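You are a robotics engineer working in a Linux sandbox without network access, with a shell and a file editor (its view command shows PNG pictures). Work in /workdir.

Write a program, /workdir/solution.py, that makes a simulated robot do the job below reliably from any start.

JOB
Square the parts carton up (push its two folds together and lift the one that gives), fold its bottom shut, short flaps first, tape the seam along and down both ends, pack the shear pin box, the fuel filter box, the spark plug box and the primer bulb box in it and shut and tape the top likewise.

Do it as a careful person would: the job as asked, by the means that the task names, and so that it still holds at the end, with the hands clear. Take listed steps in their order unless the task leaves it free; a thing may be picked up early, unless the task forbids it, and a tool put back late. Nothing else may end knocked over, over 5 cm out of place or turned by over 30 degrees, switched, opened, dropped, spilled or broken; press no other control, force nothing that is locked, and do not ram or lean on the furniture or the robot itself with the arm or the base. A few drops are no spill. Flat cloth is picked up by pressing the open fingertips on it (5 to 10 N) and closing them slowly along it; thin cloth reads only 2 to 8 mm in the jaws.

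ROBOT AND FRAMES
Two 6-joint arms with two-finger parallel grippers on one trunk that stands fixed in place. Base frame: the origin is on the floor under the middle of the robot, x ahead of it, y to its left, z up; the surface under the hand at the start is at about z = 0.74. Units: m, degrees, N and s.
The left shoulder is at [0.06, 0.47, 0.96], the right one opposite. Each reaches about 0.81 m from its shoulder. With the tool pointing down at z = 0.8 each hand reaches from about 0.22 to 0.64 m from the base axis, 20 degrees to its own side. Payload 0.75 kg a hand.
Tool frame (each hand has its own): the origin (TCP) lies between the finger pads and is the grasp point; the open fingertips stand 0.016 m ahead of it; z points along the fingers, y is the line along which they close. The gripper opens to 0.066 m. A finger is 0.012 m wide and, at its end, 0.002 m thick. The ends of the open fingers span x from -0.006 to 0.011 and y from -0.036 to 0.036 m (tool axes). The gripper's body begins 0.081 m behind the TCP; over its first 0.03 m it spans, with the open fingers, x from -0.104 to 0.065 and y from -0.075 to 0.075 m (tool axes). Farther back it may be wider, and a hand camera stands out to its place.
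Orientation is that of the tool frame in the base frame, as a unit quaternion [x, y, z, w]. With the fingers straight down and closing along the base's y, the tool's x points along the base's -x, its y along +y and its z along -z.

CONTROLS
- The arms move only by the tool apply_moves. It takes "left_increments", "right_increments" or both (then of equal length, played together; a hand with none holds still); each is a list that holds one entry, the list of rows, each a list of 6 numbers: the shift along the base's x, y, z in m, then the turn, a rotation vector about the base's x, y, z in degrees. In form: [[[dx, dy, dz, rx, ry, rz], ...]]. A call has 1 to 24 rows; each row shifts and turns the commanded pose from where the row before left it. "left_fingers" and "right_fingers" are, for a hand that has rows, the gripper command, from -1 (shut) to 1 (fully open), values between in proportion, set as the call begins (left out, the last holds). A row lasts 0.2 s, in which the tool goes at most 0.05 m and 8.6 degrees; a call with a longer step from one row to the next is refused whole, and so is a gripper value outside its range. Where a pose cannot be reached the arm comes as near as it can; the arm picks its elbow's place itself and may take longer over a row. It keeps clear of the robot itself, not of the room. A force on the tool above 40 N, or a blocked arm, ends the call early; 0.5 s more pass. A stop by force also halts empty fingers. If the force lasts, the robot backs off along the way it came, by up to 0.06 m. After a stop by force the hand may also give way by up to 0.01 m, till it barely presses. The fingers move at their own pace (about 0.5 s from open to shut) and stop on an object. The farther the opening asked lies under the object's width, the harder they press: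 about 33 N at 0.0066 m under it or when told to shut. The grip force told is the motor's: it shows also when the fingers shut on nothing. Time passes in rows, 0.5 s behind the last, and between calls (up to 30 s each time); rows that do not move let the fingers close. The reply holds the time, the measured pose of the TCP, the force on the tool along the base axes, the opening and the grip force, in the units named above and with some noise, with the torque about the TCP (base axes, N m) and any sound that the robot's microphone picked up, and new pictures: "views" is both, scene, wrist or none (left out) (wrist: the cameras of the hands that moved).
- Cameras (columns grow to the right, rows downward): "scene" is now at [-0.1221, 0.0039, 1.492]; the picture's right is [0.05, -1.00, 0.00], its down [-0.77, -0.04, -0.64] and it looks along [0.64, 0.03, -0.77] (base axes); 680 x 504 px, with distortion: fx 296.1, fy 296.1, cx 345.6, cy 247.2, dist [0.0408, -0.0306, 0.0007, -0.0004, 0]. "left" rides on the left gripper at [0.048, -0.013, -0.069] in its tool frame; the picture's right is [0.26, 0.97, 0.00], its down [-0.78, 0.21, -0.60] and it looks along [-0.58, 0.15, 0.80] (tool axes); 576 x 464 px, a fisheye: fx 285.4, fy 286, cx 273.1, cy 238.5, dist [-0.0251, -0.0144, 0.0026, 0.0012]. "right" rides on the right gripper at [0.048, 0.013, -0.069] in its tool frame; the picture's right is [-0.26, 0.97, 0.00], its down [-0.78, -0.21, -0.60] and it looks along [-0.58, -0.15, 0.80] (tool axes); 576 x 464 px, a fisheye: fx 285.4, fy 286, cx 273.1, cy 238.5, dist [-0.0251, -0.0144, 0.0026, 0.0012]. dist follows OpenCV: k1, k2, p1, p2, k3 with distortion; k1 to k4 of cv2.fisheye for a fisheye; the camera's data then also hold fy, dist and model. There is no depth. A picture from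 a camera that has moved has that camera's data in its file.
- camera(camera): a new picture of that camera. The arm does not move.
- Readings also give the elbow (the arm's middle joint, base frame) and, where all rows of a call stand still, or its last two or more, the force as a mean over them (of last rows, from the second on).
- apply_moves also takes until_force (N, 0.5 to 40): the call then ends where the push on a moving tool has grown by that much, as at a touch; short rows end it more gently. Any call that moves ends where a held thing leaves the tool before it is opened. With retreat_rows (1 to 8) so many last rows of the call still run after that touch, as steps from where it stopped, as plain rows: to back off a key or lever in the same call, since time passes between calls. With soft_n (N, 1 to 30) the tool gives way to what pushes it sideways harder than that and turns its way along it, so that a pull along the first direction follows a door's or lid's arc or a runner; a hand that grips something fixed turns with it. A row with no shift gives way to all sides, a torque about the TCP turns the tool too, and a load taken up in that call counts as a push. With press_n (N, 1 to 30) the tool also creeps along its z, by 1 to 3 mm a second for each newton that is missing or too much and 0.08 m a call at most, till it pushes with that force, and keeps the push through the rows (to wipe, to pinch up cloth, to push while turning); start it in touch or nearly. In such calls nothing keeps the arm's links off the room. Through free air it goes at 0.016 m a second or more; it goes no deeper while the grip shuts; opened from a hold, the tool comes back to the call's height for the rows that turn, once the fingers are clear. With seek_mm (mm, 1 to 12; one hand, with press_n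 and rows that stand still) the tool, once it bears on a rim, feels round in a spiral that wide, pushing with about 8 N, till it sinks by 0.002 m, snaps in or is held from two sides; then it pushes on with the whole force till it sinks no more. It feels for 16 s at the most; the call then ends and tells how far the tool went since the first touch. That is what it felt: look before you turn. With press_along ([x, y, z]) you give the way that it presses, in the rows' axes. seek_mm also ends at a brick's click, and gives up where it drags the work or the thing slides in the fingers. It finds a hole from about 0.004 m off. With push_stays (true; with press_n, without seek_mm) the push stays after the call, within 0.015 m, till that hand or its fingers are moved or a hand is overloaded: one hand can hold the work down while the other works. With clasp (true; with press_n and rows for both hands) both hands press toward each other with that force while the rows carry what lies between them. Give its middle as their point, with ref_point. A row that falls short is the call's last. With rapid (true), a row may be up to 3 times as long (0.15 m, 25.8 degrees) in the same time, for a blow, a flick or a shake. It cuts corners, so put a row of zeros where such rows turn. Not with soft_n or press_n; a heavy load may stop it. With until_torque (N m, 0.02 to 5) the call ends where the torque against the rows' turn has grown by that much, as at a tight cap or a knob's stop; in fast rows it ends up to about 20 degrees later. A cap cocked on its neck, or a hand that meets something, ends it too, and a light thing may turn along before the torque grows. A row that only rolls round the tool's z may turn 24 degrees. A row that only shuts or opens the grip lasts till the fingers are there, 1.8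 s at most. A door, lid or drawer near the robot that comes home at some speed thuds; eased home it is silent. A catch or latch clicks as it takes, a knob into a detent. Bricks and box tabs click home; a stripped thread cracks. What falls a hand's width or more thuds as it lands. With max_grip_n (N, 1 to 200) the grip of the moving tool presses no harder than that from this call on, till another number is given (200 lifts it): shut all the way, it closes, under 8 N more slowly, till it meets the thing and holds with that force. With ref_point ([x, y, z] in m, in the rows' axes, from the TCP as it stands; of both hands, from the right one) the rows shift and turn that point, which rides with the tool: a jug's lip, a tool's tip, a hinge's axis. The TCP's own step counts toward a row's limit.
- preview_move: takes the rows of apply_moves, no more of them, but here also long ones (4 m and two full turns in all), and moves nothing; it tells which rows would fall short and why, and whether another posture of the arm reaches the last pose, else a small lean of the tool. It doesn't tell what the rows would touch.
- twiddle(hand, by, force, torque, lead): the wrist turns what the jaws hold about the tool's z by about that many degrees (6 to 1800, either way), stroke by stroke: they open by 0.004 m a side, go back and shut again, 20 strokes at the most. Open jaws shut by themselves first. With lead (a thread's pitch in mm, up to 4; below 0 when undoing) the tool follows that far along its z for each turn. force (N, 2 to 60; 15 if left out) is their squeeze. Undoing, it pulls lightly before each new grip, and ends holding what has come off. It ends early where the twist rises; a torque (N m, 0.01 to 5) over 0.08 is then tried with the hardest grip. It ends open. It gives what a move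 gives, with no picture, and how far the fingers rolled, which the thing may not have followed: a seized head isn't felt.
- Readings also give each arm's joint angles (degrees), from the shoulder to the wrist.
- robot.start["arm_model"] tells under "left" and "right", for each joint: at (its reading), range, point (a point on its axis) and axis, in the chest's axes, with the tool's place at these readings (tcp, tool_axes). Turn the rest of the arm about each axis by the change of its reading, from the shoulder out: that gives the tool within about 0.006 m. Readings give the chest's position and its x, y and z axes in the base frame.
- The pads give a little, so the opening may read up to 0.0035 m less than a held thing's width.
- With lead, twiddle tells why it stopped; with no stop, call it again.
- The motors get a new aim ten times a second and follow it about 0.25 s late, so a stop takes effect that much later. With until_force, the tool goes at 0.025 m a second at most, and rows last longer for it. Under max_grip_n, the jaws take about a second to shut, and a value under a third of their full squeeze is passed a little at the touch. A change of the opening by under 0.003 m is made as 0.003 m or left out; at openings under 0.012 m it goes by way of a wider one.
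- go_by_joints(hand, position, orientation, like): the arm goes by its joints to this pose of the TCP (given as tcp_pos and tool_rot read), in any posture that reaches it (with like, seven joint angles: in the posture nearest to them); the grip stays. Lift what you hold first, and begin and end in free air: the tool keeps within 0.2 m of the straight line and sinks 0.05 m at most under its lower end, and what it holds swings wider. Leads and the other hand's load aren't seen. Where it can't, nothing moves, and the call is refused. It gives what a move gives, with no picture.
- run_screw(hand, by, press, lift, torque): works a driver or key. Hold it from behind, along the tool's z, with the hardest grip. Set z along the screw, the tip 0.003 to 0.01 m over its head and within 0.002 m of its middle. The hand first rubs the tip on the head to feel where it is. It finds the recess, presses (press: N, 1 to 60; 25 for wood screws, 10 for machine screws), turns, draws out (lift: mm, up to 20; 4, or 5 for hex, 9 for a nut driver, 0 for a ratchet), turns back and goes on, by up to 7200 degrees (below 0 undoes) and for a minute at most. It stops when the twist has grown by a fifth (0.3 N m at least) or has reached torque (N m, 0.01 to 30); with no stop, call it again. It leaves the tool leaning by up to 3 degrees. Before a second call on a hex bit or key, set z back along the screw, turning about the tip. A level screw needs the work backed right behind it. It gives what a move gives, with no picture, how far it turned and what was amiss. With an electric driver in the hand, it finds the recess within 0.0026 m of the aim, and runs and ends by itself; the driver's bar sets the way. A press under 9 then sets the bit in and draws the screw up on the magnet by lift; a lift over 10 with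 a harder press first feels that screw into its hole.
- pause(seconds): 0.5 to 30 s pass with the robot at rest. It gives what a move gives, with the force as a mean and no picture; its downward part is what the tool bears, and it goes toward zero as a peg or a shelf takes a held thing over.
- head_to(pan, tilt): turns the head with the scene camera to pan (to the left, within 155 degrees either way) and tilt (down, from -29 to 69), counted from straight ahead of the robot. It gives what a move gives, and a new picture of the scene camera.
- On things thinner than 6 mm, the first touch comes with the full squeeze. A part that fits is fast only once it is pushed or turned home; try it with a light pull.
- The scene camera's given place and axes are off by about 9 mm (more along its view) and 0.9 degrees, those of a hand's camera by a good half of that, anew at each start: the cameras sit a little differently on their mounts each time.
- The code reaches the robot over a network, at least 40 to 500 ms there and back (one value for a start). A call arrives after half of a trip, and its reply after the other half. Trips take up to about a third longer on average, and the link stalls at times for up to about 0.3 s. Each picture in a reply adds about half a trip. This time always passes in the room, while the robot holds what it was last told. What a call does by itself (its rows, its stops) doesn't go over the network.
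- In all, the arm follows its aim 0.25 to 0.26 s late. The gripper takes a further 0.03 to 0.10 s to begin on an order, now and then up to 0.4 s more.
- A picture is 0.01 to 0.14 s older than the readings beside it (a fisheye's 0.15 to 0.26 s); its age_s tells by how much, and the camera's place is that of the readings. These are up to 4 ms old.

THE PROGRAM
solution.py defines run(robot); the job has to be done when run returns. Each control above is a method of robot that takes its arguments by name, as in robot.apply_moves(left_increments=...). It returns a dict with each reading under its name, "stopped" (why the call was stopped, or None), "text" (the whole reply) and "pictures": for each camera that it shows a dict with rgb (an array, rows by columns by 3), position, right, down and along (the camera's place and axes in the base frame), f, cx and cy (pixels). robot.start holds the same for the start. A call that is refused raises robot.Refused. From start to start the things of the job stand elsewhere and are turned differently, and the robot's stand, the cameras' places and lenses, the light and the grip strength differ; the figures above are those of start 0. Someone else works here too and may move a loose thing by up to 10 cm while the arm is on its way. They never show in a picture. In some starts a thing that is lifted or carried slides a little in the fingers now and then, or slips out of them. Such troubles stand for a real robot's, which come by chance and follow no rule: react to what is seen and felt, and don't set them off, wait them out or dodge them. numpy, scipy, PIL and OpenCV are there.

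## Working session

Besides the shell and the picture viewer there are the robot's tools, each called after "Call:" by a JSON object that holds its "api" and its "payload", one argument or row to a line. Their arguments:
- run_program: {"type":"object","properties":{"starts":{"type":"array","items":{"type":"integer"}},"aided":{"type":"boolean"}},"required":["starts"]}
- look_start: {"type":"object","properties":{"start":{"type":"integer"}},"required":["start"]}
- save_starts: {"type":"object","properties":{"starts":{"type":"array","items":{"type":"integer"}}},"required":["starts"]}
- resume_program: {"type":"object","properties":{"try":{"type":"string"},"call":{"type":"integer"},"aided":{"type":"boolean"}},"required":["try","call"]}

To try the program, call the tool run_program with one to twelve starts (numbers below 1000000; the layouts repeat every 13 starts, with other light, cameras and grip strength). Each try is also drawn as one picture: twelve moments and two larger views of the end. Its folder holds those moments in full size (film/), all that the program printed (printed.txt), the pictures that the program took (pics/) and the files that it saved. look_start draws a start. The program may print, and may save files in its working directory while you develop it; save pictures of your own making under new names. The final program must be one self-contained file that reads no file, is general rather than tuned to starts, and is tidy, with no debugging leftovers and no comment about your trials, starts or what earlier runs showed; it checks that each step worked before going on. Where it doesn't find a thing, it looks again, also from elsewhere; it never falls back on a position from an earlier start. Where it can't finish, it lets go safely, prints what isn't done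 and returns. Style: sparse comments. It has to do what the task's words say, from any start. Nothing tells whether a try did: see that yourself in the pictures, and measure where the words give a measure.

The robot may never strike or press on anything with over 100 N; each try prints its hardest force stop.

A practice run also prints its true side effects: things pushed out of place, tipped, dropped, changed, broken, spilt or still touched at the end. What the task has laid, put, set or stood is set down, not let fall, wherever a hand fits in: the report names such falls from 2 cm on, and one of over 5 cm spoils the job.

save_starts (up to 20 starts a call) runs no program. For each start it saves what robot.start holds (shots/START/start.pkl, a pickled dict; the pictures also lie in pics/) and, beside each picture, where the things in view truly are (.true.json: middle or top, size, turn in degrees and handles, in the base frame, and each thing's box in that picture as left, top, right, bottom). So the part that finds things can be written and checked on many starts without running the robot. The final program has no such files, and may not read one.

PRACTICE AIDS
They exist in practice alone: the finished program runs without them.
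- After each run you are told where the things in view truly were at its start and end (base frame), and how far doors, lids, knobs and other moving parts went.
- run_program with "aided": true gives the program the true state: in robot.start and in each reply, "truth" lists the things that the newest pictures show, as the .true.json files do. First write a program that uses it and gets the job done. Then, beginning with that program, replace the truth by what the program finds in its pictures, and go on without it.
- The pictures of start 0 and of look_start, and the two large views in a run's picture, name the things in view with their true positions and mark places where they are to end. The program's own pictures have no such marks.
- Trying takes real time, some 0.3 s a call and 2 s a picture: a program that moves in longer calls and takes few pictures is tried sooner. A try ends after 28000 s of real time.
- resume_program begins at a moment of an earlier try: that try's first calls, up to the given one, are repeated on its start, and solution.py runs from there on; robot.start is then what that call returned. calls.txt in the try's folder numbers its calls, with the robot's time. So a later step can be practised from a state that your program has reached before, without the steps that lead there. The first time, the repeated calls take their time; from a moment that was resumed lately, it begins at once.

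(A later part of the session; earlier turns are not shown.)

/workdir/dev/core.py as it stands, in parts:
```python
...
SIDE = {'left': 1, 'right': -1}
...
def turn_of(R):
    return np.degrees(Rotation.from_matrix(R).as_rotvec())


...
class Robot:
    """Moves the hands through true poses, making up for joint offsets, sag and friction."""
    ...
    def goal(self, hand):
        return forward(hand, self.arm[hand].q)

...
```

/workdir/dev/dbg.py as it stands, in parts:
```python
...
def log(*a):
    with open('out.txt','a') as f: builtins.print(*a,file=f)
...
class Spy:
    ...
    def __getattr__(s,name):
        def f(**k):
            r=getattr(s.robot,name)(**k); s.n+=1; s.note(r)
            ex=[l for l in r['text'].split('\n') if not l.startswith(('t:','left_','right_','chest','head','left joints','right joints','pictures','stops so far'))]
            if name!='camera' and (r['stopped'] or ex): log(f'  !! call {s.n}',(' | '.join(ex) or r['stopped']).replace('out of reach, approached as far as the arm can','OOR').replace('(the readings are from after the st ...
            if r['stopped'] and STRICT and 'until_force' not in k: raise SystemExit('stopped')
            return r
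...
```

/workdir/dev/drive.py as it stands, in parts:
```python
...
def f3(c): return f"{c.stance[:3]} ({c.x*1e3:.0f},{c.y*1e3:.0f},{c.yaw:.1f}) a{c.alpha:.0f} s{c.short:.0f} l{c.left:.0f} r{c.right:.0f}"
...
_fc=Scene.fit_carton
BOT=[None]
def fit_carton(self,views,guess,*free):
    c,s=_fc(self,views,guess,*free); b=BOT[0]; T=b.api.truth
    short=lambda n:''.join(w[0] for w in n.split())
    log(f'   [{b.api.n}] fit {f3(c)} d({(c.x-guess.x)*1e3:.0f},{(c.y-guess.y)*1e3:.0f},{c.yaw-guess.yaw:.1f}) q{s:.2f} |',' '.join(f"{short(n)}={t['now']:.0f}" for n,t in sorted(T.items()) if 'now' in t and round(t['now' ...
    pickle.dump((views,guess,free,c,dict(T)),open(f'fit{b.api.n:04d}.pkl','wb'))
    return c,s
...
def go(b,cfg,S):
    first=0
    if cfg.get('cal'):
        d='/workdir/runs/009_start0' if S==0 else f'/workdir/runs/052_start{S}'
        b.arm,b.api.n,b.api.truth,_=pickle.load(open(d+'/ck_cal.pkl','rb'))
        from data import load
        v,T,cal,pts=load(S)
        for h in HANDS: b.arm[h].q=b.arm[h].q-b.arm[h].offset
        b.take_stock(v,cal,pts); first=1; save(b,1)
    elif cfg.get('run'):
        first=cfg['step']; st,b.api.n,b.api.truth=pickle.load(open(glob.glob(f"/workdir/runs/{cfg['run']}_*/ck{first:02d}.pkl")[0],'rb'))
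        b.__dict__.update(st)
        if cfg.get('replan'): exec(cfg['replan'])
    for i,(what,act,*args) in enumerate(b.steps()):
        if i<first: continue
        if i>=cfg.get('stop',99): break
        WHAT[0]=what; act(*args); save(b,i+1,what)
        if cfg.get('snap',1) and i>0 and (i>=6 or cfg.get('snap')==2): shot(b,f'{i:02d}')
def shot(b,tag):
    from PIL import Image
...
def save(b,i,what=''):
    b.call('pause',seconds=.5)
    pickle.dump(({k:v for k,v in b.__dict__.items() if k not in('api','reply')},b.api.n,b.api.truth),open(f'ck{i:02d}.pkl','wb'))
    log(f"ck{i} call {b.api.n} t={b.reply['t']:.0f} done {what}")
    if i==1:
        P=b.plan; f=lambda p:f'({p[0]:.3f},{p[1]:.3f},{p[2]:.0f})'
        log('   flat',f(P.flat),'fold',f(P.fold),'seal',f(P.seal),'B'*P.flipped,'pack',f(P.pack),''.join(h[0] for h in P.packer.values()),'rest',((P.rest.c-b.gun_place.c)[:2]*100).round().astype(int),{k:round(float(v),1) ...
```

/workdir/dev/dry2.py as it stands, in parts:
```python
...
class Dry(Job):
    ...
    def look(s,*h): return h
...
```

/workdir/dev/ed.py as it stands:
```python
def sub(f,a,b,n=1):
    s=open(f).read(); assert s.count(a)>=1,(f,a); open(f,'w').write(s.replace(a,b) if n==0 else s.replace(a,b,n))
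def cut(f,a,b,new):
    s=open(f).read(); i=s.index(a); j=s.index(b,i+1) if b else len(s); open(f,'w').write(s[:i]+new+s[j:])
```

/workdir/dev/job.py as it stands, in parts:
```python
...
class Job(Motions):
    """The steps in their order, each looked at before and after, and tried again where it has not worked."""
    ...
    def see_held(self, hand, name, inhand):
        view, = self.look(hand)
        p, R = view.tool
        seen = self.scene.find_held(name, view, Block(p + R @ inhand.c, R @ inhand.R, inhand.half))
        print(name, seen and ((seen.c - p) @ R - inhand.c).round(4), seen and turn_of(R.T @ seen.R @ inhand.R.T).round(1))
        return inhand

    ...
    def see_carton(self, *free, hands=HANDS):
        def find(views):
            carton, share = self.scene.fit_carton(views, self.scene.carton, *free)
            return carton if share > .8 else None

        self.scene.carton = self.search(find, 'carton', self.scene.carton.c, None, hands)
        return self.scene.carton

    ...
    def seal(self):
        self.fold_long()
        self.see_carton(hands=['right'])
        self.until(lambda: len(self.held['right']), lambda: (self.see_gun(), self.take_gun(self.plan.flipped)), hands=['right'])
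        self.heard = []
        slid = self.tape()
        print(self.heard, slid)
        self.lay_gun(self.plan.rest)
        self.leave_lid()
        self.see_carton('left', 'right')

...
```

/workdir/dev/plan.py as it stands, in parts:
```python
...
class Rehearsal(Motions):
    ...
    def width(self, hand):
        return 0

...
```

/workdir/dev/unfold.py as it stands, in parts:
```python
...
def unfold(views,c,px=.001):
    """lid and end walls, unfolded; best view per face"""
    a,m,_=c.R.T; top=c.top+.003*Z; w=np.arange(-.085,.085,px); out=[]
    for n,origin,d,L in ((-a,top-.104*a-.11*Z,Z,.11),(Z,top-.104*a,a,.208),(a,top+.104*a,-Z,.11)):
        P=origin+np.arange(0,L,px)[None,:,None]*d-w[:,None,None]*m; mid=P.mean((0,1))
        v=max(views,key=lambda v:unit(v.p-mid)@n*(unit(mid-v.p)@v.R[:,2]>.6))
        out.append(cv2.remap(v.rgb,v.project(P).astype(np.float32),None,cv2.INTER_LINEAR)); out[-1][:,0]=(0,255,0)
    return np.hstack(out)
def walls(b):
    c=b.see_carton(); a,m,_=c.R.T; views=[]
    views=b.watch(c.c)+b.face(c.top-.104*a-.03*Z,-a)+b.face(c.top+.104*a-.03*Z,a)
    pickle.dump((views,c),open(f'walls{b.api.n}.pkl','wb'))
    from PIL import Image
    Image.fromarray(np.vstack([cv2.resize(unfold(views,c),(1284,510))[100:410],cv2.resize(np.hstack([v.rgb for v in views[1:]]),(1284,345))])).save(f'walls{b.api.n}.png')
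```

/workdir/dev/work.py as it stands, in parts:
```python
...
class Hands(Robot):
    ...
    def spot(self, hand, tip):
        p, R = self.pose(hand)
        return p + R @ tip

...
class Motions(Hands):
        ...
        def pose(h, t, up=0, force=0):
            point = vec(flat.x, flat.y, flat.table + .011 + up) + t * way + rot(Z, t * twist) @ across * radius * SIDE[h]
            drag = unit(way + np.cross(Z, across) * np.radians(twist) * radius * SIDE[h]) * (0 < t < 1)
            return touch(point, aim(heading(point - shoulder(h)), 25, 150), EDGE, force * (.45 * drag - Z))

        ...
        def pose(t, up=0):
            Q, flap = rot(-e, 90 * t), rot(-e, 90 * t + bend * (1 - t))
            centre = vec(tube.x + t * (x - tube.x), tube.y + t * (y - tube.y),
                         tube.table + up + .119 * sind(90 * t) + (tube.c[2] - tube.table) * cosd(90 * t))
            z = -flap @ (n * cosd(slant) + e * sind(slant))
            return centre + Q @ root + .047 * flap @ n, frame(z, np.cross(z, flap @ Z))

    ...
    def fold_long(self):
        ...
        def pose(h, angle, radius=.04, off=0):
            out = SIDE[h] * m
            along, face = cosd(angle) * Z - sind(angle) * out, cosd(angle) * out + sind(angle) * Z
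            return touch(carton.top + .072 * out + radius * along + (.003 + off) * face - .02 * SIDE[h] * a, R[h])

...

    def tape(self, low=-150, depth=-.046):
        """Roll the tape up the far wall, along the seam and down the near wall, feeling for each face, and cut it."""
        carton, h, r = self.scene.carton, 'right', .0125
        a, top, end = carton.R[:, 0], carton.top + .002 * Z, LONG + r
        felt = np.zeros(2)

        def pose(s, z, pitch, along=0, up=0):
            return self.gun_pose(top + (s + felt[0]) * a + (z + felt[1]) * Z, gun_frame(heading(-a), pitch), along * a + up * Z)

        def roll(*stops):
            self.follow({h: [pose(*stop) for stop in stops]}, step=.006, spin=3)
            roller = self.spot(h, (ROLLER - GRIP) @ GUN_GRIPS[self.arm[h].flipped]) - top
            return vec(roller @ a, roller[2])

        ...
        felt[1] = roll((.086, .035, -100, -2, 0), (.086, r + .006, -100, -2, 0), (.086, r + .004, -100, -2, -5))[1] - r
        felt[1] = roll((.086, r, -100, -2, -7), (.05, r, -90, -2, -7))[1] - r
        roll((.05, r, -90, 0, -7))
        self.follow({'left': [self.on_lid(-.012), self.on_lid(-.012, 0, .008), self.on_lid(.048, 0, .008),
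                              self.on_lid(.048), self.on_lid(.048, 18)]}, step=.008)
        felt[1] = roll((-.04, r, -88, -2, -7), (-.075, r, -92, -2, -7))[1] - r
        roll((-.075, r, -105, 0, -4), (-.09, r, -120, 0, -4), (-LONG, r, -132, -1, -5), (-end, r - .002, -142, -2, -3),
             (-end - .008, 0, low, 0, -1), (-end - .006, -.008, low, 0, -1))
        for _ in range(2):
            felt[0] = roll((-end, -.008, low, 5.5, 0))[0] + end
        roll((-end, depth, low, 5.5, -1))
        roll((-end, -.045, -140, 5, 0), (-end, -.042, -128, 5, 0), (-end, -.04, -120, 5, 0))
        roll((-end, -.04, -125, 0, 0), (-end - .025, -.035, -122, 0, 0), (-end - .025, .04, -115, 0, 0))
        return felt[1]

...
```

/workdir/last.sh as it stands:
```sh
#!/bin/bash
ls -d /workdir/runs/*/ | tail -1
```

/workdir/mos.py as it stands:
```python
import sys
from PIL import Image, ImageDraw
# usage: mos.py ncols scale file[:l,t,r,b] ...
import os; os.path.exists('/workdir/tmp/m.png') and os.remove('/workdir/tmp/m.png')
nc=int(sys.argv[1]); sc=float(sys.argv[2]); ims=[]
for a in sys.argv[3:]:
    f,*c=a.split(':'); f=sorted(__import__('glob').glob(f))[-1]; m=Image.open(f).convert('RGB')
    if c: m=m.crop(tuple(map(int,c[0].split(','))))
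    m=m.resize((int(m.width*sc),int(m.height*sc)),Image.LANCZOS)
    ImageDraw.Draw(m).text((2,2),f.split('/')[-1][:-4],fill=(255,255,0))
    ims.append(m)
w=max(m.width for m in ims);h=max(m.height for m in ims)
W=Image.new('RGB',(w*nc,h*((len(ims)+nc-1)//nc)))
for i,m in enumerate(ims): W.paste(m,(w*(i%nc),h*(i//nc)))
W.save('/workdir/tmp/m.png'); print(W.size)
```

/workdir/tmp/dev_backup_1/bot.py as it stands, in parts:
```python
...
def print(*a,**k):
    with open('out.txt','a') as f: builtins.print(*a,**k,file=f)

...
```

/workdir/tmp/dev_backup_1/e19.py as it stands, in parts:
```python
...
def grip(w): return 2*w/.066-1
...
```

Call:
{"api": "resume_program", "payload": {
  "try": "057_start0",
  "call": 621,
  "aided": true
}}

```text
start 0: the program ran to its end; ended at 1193 s after 15 calls; force stops 0; side effects: none; picture: runs/059_start0/film.png
truly, at the start (base frame, m): shear pin box middle [0.334, -0.263, 0.752], turned -90.0 degrees; parts carton inside top [0.304, 0.028, 0.813], turned -89.0 degrees; fuel filter box middle [0.548, 0.179, 0.758], turned 134.0 degrees; spark plug box middle [0.325, 0.206, 0.753], turned 172.0 degrees; primer bulb box middle [0.612, -0.16, 0.756], turned -104.0 degrees; parts carton back wall middle [0.348, -0.111, 0.751], turned to 178.0 degrees (shut 90.0, open 0.0); parts carton back bottom flap middle [0.264, -0.112, 0.751], turned to 0.0 degrees (shut 90.0, open 0.0); parts carton back top flap middle [0.431, -0.11, 0.751], turned to 0.0 degrees (shut 90.0, open 0.0); parts carton left wall middle [0.346, 0.059, 0.748], turned to 2.0 degrees (shut 90.0, open 0.0); parts carton left bottom flap middle [0.266, 0.058, 0.748], turned to 0.0 degrees (shut 90.0, open 0.0); parts carton front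 bottom flap middle [0.262, 0.028, 0.742], turned to 0.0 degrees (shut 90.0, open 0.0); parts carton front top flap middle [0.43, 0.03, 0.742], turned to 0.0 degrees (shut 90.0, open 0.0); parts carton left top flap middle [0.426, 0.06, 0.748], turned to 0.0 degrees (shut 90.0, open 0.0); red tape gun middle [0.445, -0.406, 0.769], turned 10.0 degrees
truly, at the end (base frame, m): parts carton middle [0.381, -0.081, 0.79], turned 7.0 degrees; parts carton right top flap middle [0.456, -0.145, 0.832], turned to 94.1 degrees (shut 90.0, open 0.0); parts carton right wall middle [0.491, -0.14, 0.79], turned to 89.6 degrees (shut 90.0, open 0.0); parts carton back top flap middle [0.395, -0.188, 0.838], turned to 90.5 degrees (shut 90.0, open 0.0); parts carton front top flap middle [0.385, -0.117, 0.838], turned to 90.6 degrees (shut 90.0, open 0.0); parts carton back wall middle [0.399, -0.224, 0.79], turned to 90.4 degrees (shut 90.0, open 0.0); parts carton left top flap middle [0.324, -0.161, 0.832], turned to 94.1 degrees (shut 90.0, open 0.0); parts carton left wall middle [0.289, -0.165, 0.79], turned to 89.6 degrees (shut 90.0, open 0.0); red tape gun middle [0.447, -0.41, 0.769], turned 10.0 degrees; leaflet middle [0.812, -0.019, 0.873], turned -96.0 degrees
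truly, parts that move: parts carton back wall turns from 90 (shut) to 0 (open) degrees: 178 at the start, 90.4 to 178 on the way, 90.4 at the end; parts carton back bottom flap turns from 90 (shut) to 0 (open) degrees: 0 at the start, 0 to 0 on the way, 0 at the end; parts carton back top flap turns from 90 (shut) to 0 (open) degrees: 0 at the start, 0 to 90.5 on the way, 90.5 at the end; parts carton left wall turns from 90 (shut) to 0 (open) degrees: 2 at the start, 2 to 89.6 on the way, 89.6 at the end; parts carton left bottom flap turns from 90 (shut) to 0 (open) degrees: 0 at the start, 0 to 0 on the way, 0 at the end; parts carton front bottom flap turns from 90 (shut) to 0 (open) degrees: 0 at the start, 0 to 0 on the way, 0 at the end; parts carton front top flap turns from 90 (shut) to 0 (open) degrees: 0 at the start, 0 to 90.6 on the way, 90.6 at the end; parts carton left top flap turns from 90 (shut) to 0 (open) degrees: 0 at the start, 0 to 94.1 on the way, 94.1 at the end
```

```bash
cd /workdir; D=$(./last.sh); cat ${D}out.txt; cp ${D}walls*.png tmp/w.png
```

```text
   [625] fit sit (396,-158,8.8) a86 s87 l105 r86 d(1,0,0.4) q0.97 | bbf=90 btf=90 bw=90 fbf=90 ftf=91 lbf=90 ltf=94 lw=90 rbf=90 rtf=94 rw=90
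```

View /workdir/tmp/w.png

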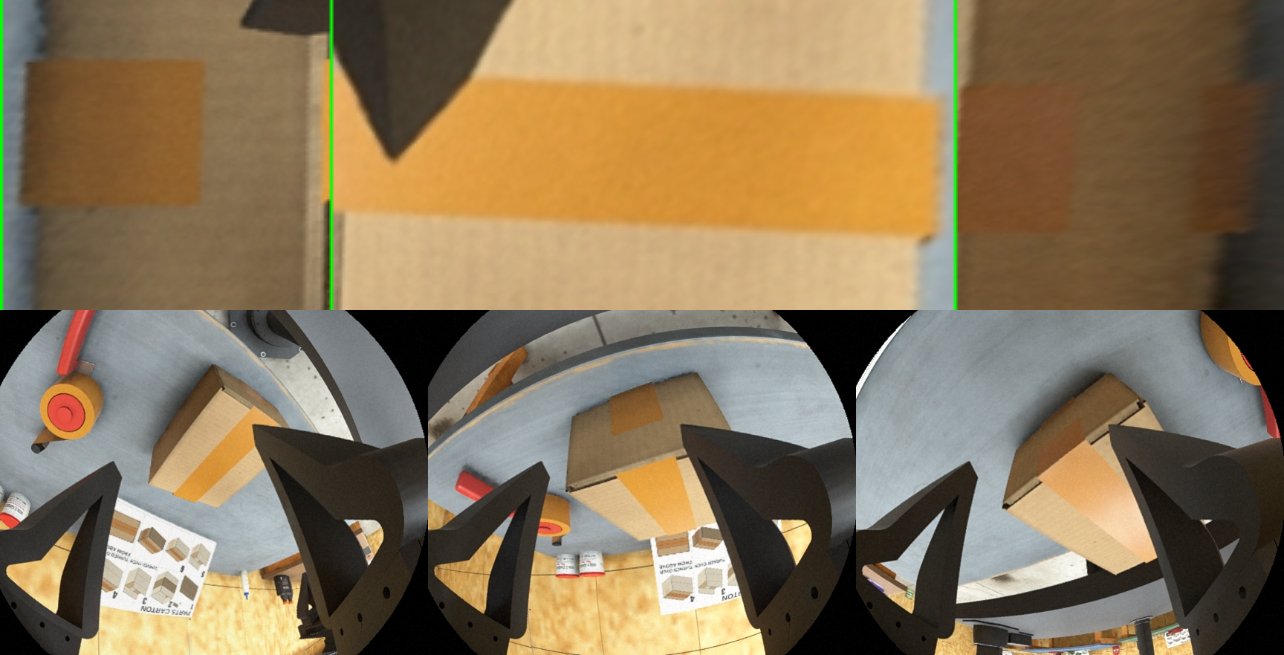

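```bash
cd /workdir
cd dev; cat >> drive.py <<'EOF'
def trace_tape(b,cams=('left','right')):
    """log every play while the gun is held"""
    import inspect
    from PIL import Image
    play=Robot.play
    def p(self,tracks,*a,**k):
        play(self,tracks,*a,**k)
        if self is b and any(f.function.startswith('tape') for f in inspect.stack()[1:6]):
            c=b.scene.carton; grip=GUN_GRIPS[b.arm['right'].flipped]; top=c.top+.002*Z
            o=[]
            for P,R in (b.pose('right'),b.goal('right')):
                r=(P+R@((ROLLER-GRIP)@grip)-top)@c.R; u=(R@grip.T)[:,0]@c.R
                o.append(f"s{r[0]*1e3:.0f} m{r[1]*1e3:.0f} z{r[2]*1e3:.0f} p{np.degrees(np.arctan2(u[2],-u[0])):.0f}")
            l=(b.spot('left',TIP)-top)@c.R
            log(f"   [{b.api.n}] {o[0]} | goal {o[1]} F{b.arm['right'].push[:3].round(1)} | read{np.round(b.reply['right_force']).astype(int)} w{b.width('right')*1e3:.1f} L{(l*1e3).round().astype(int)}")
            if cams:
                vs=b.look(*cams); pickle.dump((vs,c),open(f'tp{b.api.n:04d}.pkl','wb'))
                for v in vs: Image.fromarray(v.rgb).save(f'tp{b.api.n:04d}_{v.hand}.png')
    Job.play=p
EOF
cat > cfg.json <<'EOF'
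{"run":"057","step":21,"stop":22,"replan":"trace_tape(b)"}
EOF
```

```text
(no output)
```

Call:
{"api": "resume_program", "payload": {
  "try": "057_start0",
  "call": 537,
  "aided": true
}}

```text
start 0: the program ran to its end; ended at 975 s after 7 calls; force stops 3, the hardest at 62 N; side effects: none; picture: runs/060_start0/film.png
truly, at the start (base frame, m): shear pin box middle [0.334, -0.263, 0.752], turned -90.0 degrees; parts carton inside top [0.304, 0.028, 0.813], turned -89.0 degrees; fuel filter box middle [0.548, 0.179, 0.758], turned 134.0 degrees; spark plug box middle [0.325, 0.206, 0.753], turned 172.0 degrees; primer bulb box middle [0.612, -0.16, 0.756], turned -104.0 degrees; parts carton back wall middle [0.348, -0.111, 0.751], turned to 178.0 degrees (shut 90.0, open 0.0); parts carton back bottom flap middle [0.264, -0.112, 0.751], turned to 0.0 degrees (shut 90.0, open 0.0); parts carton back top flap middle [0.431, -0.11, 0.751], turned to 0.0 degrees (shut 90.0, open 0.0); parts carton left wall middle [0.346, 0.059, 0.748], turned to 2.0 degrees (shut 90.0, open 0.0); parts carton left bottom flap middle [0.266, 0.058, 0.748], turned to 0.0 degrees (shut 90.0, open 0.0); parts carton front bottom flap middle [0.262, 0.028, 0.742], turned to 0.0 degrees (shut 90.0, open 0.0); parts carton front top flap middle [0.43, 0.03, 0.742], turned to 0.0 degrees (shut 90.0, open 0.0); parts carton left top flap middle [0.426, 0.06, 0.748], turned to 0.0 degrees (shut 90.0, open 0.0); red tape gun middle [0.445, -0.406, 0.769], turned 10.0 degrees
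truly, at the end (base frame, m): parts carton middle [0.424, 0.004, 0.859], turned 159.0 degrees; shear pin box middle [0.391, -0.63, 0.752], turned 155.0 degrees; parts carton inside top [0.399, -0.063, 0.901], turned 159.0 degrees; fuel filter box middle [0.523, 0.249, 0.758], turned 122.0 degrees; spark plug box middle [0.329, 0.364, 0.753], turned -22.0 degrees; primer bulb box middle [0.561, -0.245, 0.756], turned -156.0 degrees; leaflet middle [0.812, -0.019, 0.873], turned -96.0 degrees; parts carton back bottom flap middle [0.384, -0.104, 0.928], turned to 53.0 degrees (shut 90.0, open 0.0); parts carton left wall middle [0.494, -0.099, 0.859], turned to 90.2 degrees (shut 90.0, open 0.0); parts carton left top flap middle [0.494, -0.099, 0.779], turned to 0.5 degrees (shut 90.0, open 0.0); parts carton front top flap middle [0.423, 0.0, 0.775], turned to 6.7 degrees (shut 90.0, open 0.0); parts carton left bottom flap middle [0.461, -0.087, 0.904], turned to 88.7 degrees (shut 90.0, open 0.0); parts carton back wall middle [0.374, -0.131, 0.859], turned to 89.8 degrees (shut 90.0, open 0.0); parts carton front bottom flap middle [0.416, -0.017, 0.934], turned to 40.4 degrees (shut 90.0, open 0.0); parts carton right bottom flap middle [0.337, -0.04, 0.905], turned to 86.8 degrees (shut 90.0, open 0.0); parts carton back top flap middle [0.373, -0.133, 0.775], turned to -4.5 degrees (shut 90.0, open 0.0)
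truly, parts that move: parts carton back wall turns from 90 (shut) to 0 (open) degrees: 178 at the start, 45 to 178 on the way, 89.8 at the end; parts carton back bottom flap turns from 90 (shut) to 0 (open) degrees: 0 at the start, -16.2 to 90.7 on the way, 53 at the end; parts carton back top flap turns from 90 (shut) to 0 (open) degrees: 0 at the start, -20.7 to 1.4 on the way, -4.5 at the end; parts carton left wall turns from 90 (shut) to 0 (open) degrees: 2 at the start, 2 to 135 on the way, 90.2 at the end; parts carton left bottom flap turns from 90 (shut) to 0 (open) degrees: 0 at the start, -0.3 to 162.4 on the way, 88.7 at the end; parts carton front bottom flap turns from 90 (shut) to 0 (open) degrees: 0 at the start, -0.2 to 87.3 on the way, 40.4 at the end; parts carton front top flap turns from 90 (shut) to 0 (open) degrees: 0 at the start, 0 to 19.6 on the way, 6.7 at the end; parts carton left top flap turns from 90 (shut) to 0 (open) degrees: 0 at the start, -1.5 to 0.5 on the way, 0.5 at the end
```

```bash
cd /workdir; D=$(./last.sh); cut -c1-170 ${D}out.txt; python3 mos.py 4 .62 $(ls ${D}tp*left.png | tail -8) $(ls ${D}tp*right.png | sed -n '2p;11p;12p;13p;14p;15p;16p;17p') >/dev/null
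```

```text
  !! call 539 left hand OOR: row 1 (row 1: joint 2 at its end (1 is at the shoulder); short by 0.009 m and 0.0 degrees)
FAILED shutting and taping the top | a long flap jams | expect:156 < fold_long:380 < seal:195 < go:41 < run:21
[544] at l [650  70 843] e[271 157 -40] F[-14   4   2] w66 | r [ 425 -289 1054] e[  5 -86 169] F[ 0  1 -2] w66ls: cannot access '/workdir/runs/060_start0/tp*left.png': No such file or directory
ls: cannot access '/workdir/runs/060_start0/tp*right.png': No such file or directory
Traceback (most recent call last):
  File "/workdir/mos.py", line 12, in <module>
    w=max(m.width for m in ims);h=max(m.height for m in ims)
ValueError: max() iterable argument is empty
```

View /workdir/tmp/m.png

```text
The path /workdir/tmp/m.png does not exist. Please provide a valid path.
```

```bash
cd /workdir; cat > dev/cfg.json <<'EOF'
{"run":"057","step":12,"stop":13,"replan":"trace_tape(b); b.see_carton('left','right')"}
EOF
```

```text
(no output)
```

Call:
{"api": "resume_program", "payload": {
  "try": "057_start0",
  "call": 288,
  "aided": true
}}

```text
start 0: the program ran to its end; ended at 685 s after 111 calls; force stops 0; side effects: none; picture: runs/061_start0/film.png
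truly, at the start (base frame, m): shear pin box middle [0.334, -0.263, 0.752], turned -90.0 degrees; parts carton inside top [0.304, 0.028, 0.813], turned -89.0 degrees; fuel filter box middle [0.548, 0.179, 0.758], turned 134.0 degrees; spark plug box middle [0.325, 0.206, 0.753], turned 172.0 degrees; primer bulb box middle [0.612, -0.16, 0.756], turned -104.0 degrees; parts carton back wall middle [0.348, -0.111, 0.751], turned to 178.0 degrees (shut 90.0, open 0.0); parts carton back bottom flap middle [0.264, -0.112, 0.751], turned to 0.0 degrees (shut 90.0, open 0.0); parts carton back top flap middle [0.431, -0.11, 0.751], turned to 0.0 degrees (shut 90.0, open 0.0); parts carton left wall middle [0.346, 0.059, 0.748], turned to 2.0 degrees (shut 90.0, open 0.0); parts carton left bottom flap middle [0.266, 0.058, 0.748], turned to 0.0 degrees (shut 90.0, open 0.0); parts carton front bottom flap middle [0.262, 0.028, 0.742], turned to 0.0 degrees (shut 90.0, open 0.0); parts carton front top flap middle [0.43, 0.03, 0.742], turned to 0.0 degrees (shut 90.0, open 0.0); parts carton left top flap middle [0.426, 0.06, 0.748], turned to 0.0 degrees (shut 90.0, open 0.0); red tape gun middle [0.445, -0.406, 0.769], turned 10.0 degrees
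truly, at the end (base frame, m): parts carton middle [0.385, -0.067, 0.859], turned -177.0 degrees; shear pin box middle [0.391, -0.63, 0.752], turned 155.0 degrees; parts carton inside top [0.39, -0.139, 0.901], turned -177.0 degrees; fuel filter box middle [0.552, 0.255, 0.758], turned 156.0 degrees; spark plug box middle [0.329, 0.364, 0.753], turned -22.0 degrees; primer bulb box middle [0.561, -0.245, 0.756], turned -156.0 degrees; parts carton front bottom flap middle [0.387, -0.103, 0.908], turned to 88.5 degrees (shut 90.0, open 0.0); parts carton back bottom flap middle [0.394, -0.175, 0.907], turned to 90.2 degrees (shut 90.0, open 0.0); parts carton right bottom flap middle [0.325, -0.142, 0.903], turned to 89.9 degrees (shut 90.0, open 0.0); parts carton back wall middle [0.396, -0.211, 0.859], turned to 88.9 degrees (shut 90.0, open 0.0); parts carton right wall middle [0.289, -0.145, 0.859], turned to 91.1 degrees (shut 90.0, open 0.0); parts carton left bottom flap middle [0.457, -0.136, 0.903], turned to 89.9 degrees (shut 90.0, open 0.0); parts carton front top flap middle [0.385, -0.068, 0.775], turned to 0.7 degrees (shut 90.0, open 0.0); parts carton back top flap middle [0.396, -0.21, 0.775], turned to 1.4 degrees (shut 90.0, open 0.0); parts carton right top flap middle [0.29, -0.145, 0.779], turned to 0.9 degrees (shut 90.0, open 0.0); red tape gun middle [0.474, -0.47, 0.769], turned 9.0 degrees
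truly, parts that move: parts carton back wall turns from 90 (shut) to 0 (open) degrees: 178 at the start, 45 to 178 on the way, 88.9 at the end; parts carton back bottom flap turns from 90 (shut) to 0 (open) degrees: 0 at the start, -16.2 to 90.4 on the way, 90.2 at the end; parts carton back top flap turns from 90 (shut) to 0 (open) degrees: 0 at the start, -0.9 to 1.4 on the way, 1.4 at the end; parts carton left wall turns from 90 (shut) to 0 (open) degrees: 2 at the start, 2 to 135 on the way, 91.1 at the end; parts carton left bottom flap turns from 90 (shut) to 0 (open) degrees: 0 at the start, -0.3 to 162.4 on the way, 89.9 at the end; parts carton front bottom flap turns from 90 (shut) to 0 (open) degrees: 0 at the start, -0.2 to 88.5 on the way, 88.5 at the end; parts carton front top flap turns from 90 (shut) to 0 (open) degrees: 0 at the start, 0 to 3.5 on the way, 0.7 at the end; parts carton left top flap turns from 90 (shut) to 0 (open) degrees: 0 at the start, -1.5 to 0 on the way, -1.3 at the end
```

```bash
cd /workdir; D=$(./last.sh); cut -c1-170 ${D}out.txt; python3 mos.py 4 .62 $(ls ${D}tp*left.png | tail -8) $(ls ${D}tp*right.png | sed -n '2p;11p;12p;13p;14p;15p;16p;17p') >/dev/null
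```

```text
   [292] fit sta (401,-144,0.6) a86 s75 l-3 r-0 d(0,-0,-0.3) q0.96 | bbf=-6 bw=93 ftf=1 lbf=89 ltf=-1 lw=87 rbf=84 rtf=1 rw=87
   [304] fit sta (395,-142,4.2) a86 s75 l90 r90 d(-6,2,3.5) q0.97 | bbf=90 btf=-1 bw=89 fbf=87 ftf=3 lbf=90 ltf=-1 lw=91 rbf=90 rtf=1 rw=91
   [318] s11 m-367 z-56 p-102 | goal s11 m-367 z-56 p-103 F[0. 0. 0.] | read[ 2 -2 -9] w21.6 L[-43 -10   6]
   [322] s137 m1 z21 p-100 | goal s136 m0 z20 p-100 F[0. 0. 0.] | read[-12  -5  -5] w21.6 L[-43 -10   6]
   [326] s132 m1 z-35 p-100 | goal s131 m-0 z-35 p-100 F[0. 0. 0.] | read[ 2  1 -5] w21.6 L[-43 -10   6]
   [330] s114 m1 z-37 p-100 | goal s117 m-0 z-35 p-100 F[-5.5 -0.4  0. ] | read[ 2  0 -6] w21.6 L[-43 -10   6]
  !! call 334 heard: rip, rip
   [334] s100 m5 z34 p-98 | goal s109 m0 z35 p-100 F[-3.  -0.2  1. ] | read[ 7  2 -3] w21.6 L[-43 -10   6]
   [338] s75 m-0 z10 p-98 | goal s83 m-0 z16 p-100 F[-2.  -0.1 -5. ] | read[-4 -1 -5] w21.6 L[-43 -10   6]
  !! call 342 heard: rip
   [342] s41 m2 z8 p-89 | goal s47 m-0 z10 p-90 F[-2.  -0.1 -7. ] | read[5 1 2] w21.6 L[-43 -10   6]
   [346] s42 m1 z8 p-89 | goal s47 m0 z8 p-90 F[ 0.  0. -7.] | read[-5  0  0] w21.6 L[-43 -10   6]
   [350] s43 m-0 z8 p-89 | goal s47 m0 z8 p-90 F[ 0.  0. -7.] | read[-4  0  0] w21.6 L[-39  50   7]
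  !! call 354 heard: rip, rip, rip
   [355] s-83 m-0 z7 p-91 | goal s-78 m-0 z8 p-92 F[-2.  -0.1 -7. ] | read[4 3 2] w21.6 L[-40  51   7]
  !! call 359 heard: rip
   [361] s-126 m-3 z-20 p-149 | goal s-125 m-0 z-14 p-150 F[ 0.  0. -1.] | read[ 2  2 -7] w21.6 L[-41  51   7]
   [365] s-115 m-3 z-14 p-150 | goal s-119 m0 z-14 p-150 F[5.5 0.4 0. ] | read[ 0 -2 -6] w21.6 L[-41  51   7]
  !! call 369 heard: rip
   [369] s-113 m-3 z-14 p-150 | goal s-115 m0 z-14 p-150 F[5.5 0.4 0. ] | read[-4 -2 -7] w21.8 L[-41  51   7]
  !! call 373 heard: rip
   [373] s-110 m-3 z-54 p-149 | goal s-113 m0 z-52 p-150 F[ 5.5  0.4 -1. ] | read[-3  1 -2] w22.0 L[-41  52   7]
  !! call 377 heard: snap
   [377] s-109 m-2 z-46 p-120 | goal s-113 m0 z-46 p-120 F[5.  0.4 0. ] | read[-5  0 -5] w22.4 L[-41  52   7]
   [381] s-137 m-1 z33 p-115 | goal s-138 m-0 z34 p-115 F[0. 0. 0.] | read[ 1  0 -6] w22.4 L[-41  52   7]
   > ['heard: rip, rip', 'heard: rip', 'heard: rip, rip, rip', 'heard: rip', 'heard: rip', 'heard: rip', 'heard: snap'] -0.005563919359646775
   [397] fit sta (395,-145,4.3) a86 s75 l97 r80 d(-0,-4,0.2) q0.96 | bbf=90 btf=1 bw=89 fbf=88 ftf=1 lbf=90 ltf=-1 lw=91 rbf=90 rtf=1 rw=91
ck13 call 398 t=685 done shutting and taping the bottom
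```

View /workdir/tmp/m.png

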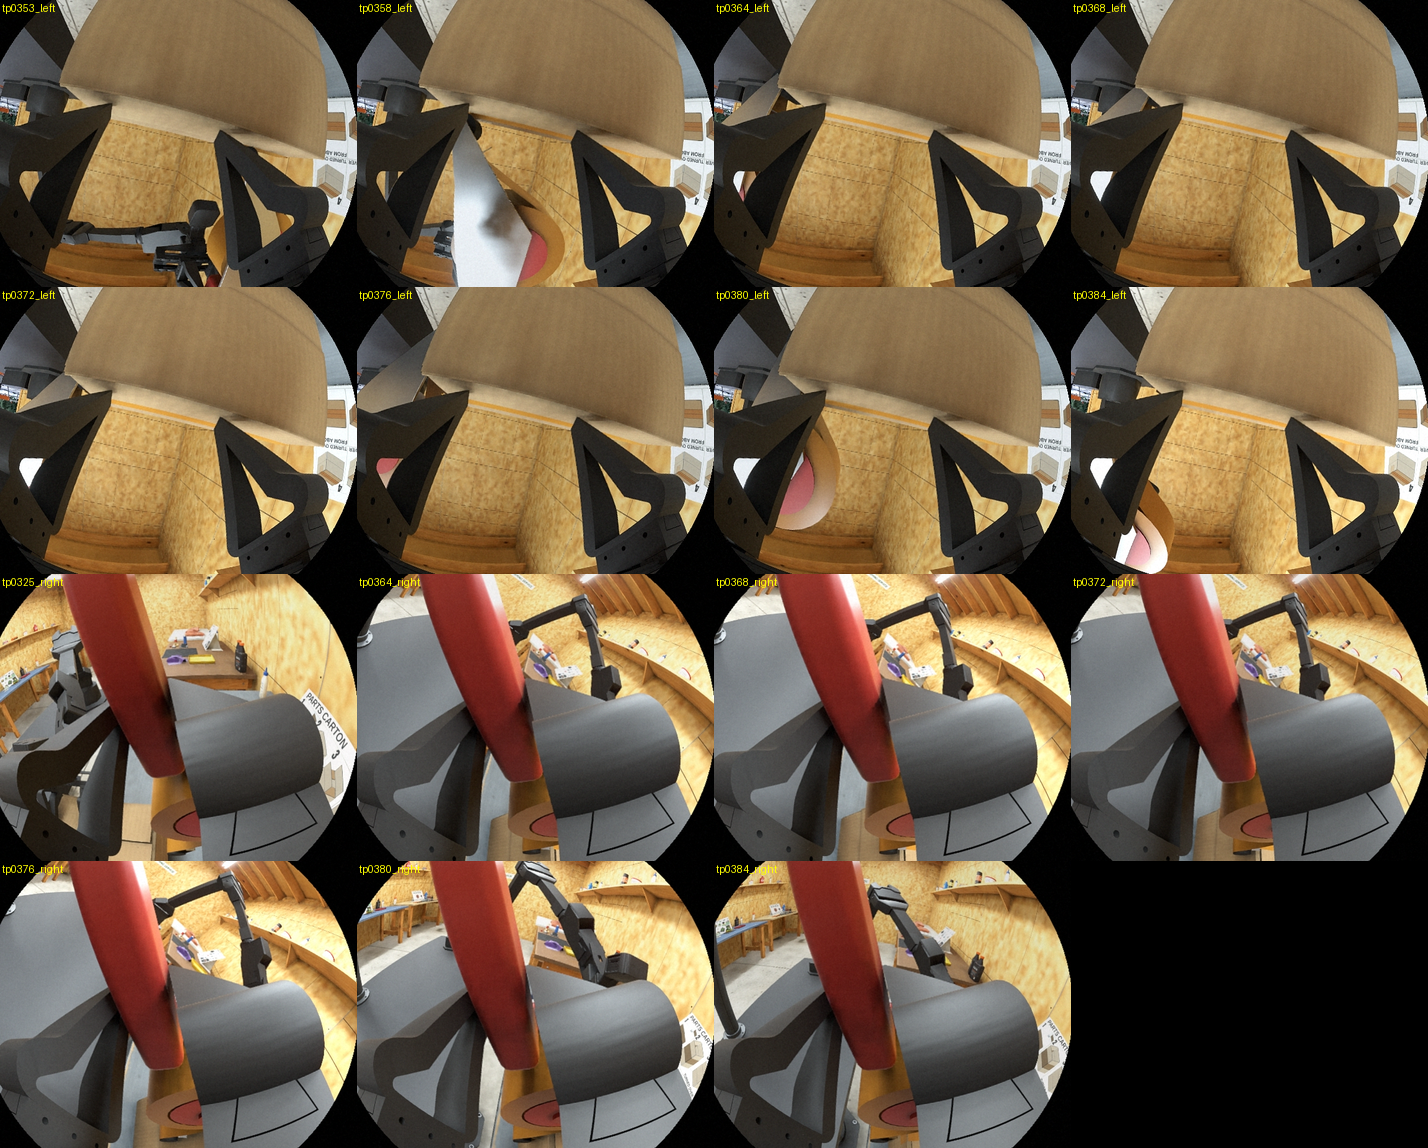

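```bash
cd /workdir/dev; python3 - <<'EOF'
from ed import *
sub('work.py',"(.003 + off) * face - .02 * SIDE[h] * a, R[h])","(.003 + off) * face, R[h])")
sub('work.py',"def tape(self, low=-150, depth=-.046):","def tape(self, low=-150, depth=-.063):")
cut('work.py',"        for _ in range(2):\n            felt[0] = roll((-end, -.008","        return felt[1]",'''        for _ in range(5):
            before, felt[0] = felt[0], roll((-end, -.008, low, 5.5, 0))[0] + end
            if abs(felt[0] - before) < .002:
                break
        roll((-end, -.035, low, 5.5, -1))
        roll((-end, depth, low, 5.5, -1))
        roll((-end, depth, -140, 5, 0), (-end, depth, -128, 5, 0), (-end, depth, -120, 5, 0))
        roll((-end, depth, -125, 0, 0), (-end - .025, depth, -125, 0, 0), (-end - .025, .04, -115, 0, 0))
''')
sub('dbg.py',"if name!='camera' and (r['stopped'] or ex):","ex=[l for l in ex if not l.startswith('heard: rip') or 'snap' in l]\n            if name!='camera' and (r['stopped'] or ex):")
cut('drive.py',"    short=lambda n:","    pickle.dump((views,guess",'''    g=lambda *ns:'/'.join(f"{T[n]['now']:.0f}" if n in T else '?' for n in ns); e='top' if c.stance=='sitting' else 'bottom'
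    log(f'   [{b.api.n}] fit {f3(c)} d({(c.x-guess.x)*1e3:.0f},{(c.y-guess.y)*1e3:.0f},{c.yaw-guess.yaw:.1f}) q{s:.2f} | a{g("left wall")} s{g(f"left {e} flap",f"right {e} flap")} l{g(f"front {e} flap",f"back {e} flap")}') if VERB[0] or s<.9 or np.hypot(c.x-guess.x,c.y-guess.y)>.008 or abs(c.yaw-guess.yaw)>3 else 0
''')
sub('drive.py',"BOT=[None]","BOT=[None]; VERB=[0]")
sub('drive.py',"play(self,tracks,*a,**k)\n        if self","n0=len(self.heard); play(self,tracks,*a,**k)\n        if self")
cut('drive.py',"            log(f\"   [{b.api.n}] {o[0]} | goal","            if cams:",'''            if 'right' in tracks and '-' in o[0][:2] or VERB[0]: log(f"   [{b.api.n}] {o[0]} | {o[1]} w{b.width('right')*1e3:.1f} {' '.join(x[7:] for x in self.heard[n0:])}")
''')
sub('drive.py',"            if cams:","            if cams and '-' in o[0][:2]:")
sub('drive.py',"    first=0\n    if cfg.get('cal'):","    first=0\n    if cfg.get('pre'): exec(cfg['pre'])\n    if cfg.get('cal'):")
sub('drive.py',"WHAT[0]=what; act(*args); save(b,i+1,what)","WHAT[0]=what; act(*args)\n        if cfg.get('walls') and i==21: unfold.walls(b)\n        save(b,i+1,what)")
sub('drive.py','''log(f"ck{i} call {b.api.n} t={b.reply['t']:.0f} done {what}")''','''open('ck.txt','a').write(f"{i}:{b.api.n} "); log(f"ck{i} {b.api.n}") if i in (1,5,7,10,13,15,19,22,24) or VERB[0] else 0''')
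sub('job.py',"        print(self.heard, slid)\n","        print(' '.join(line[7:] for line in self.heard), round(slid * 1e3))\n")
sub('job.py',"        print(name, seen and ((seen.c - p) @ R - inhand.c).round(4), seen and turn_of(R.T @ seen.R @ inhand.R.T).round(1))\n","        print(name[:5], seen and (((seen.c - p) @ R - inhand.c) * 1e3).round(), seen and turn_of(R.T @ seen.R @ inhand.R.T)[1].round())\n")
EOF
cat > cfg.json <<'EOF'
{"pre":"trace_tape(b,('right',))","walls":1,"snap":0}
EOF
cat > ../rep.sh <<'EOF'
#!/bin/bash
# logs of the newest run (all its starts)
cd /workdir; N=$(ls runs | tail -1 | cut -c1-3); for d in $(ls -d runs/${1:-$N}_* | sort -V); do echo "== $d"; cut -c1-${2:-170} $d/out.txt; done
EOF
chmod +x ../rep.sh; python3 dry2.py 0 | tail -2
```

```text
      drag 0
   3s 278 plays
```

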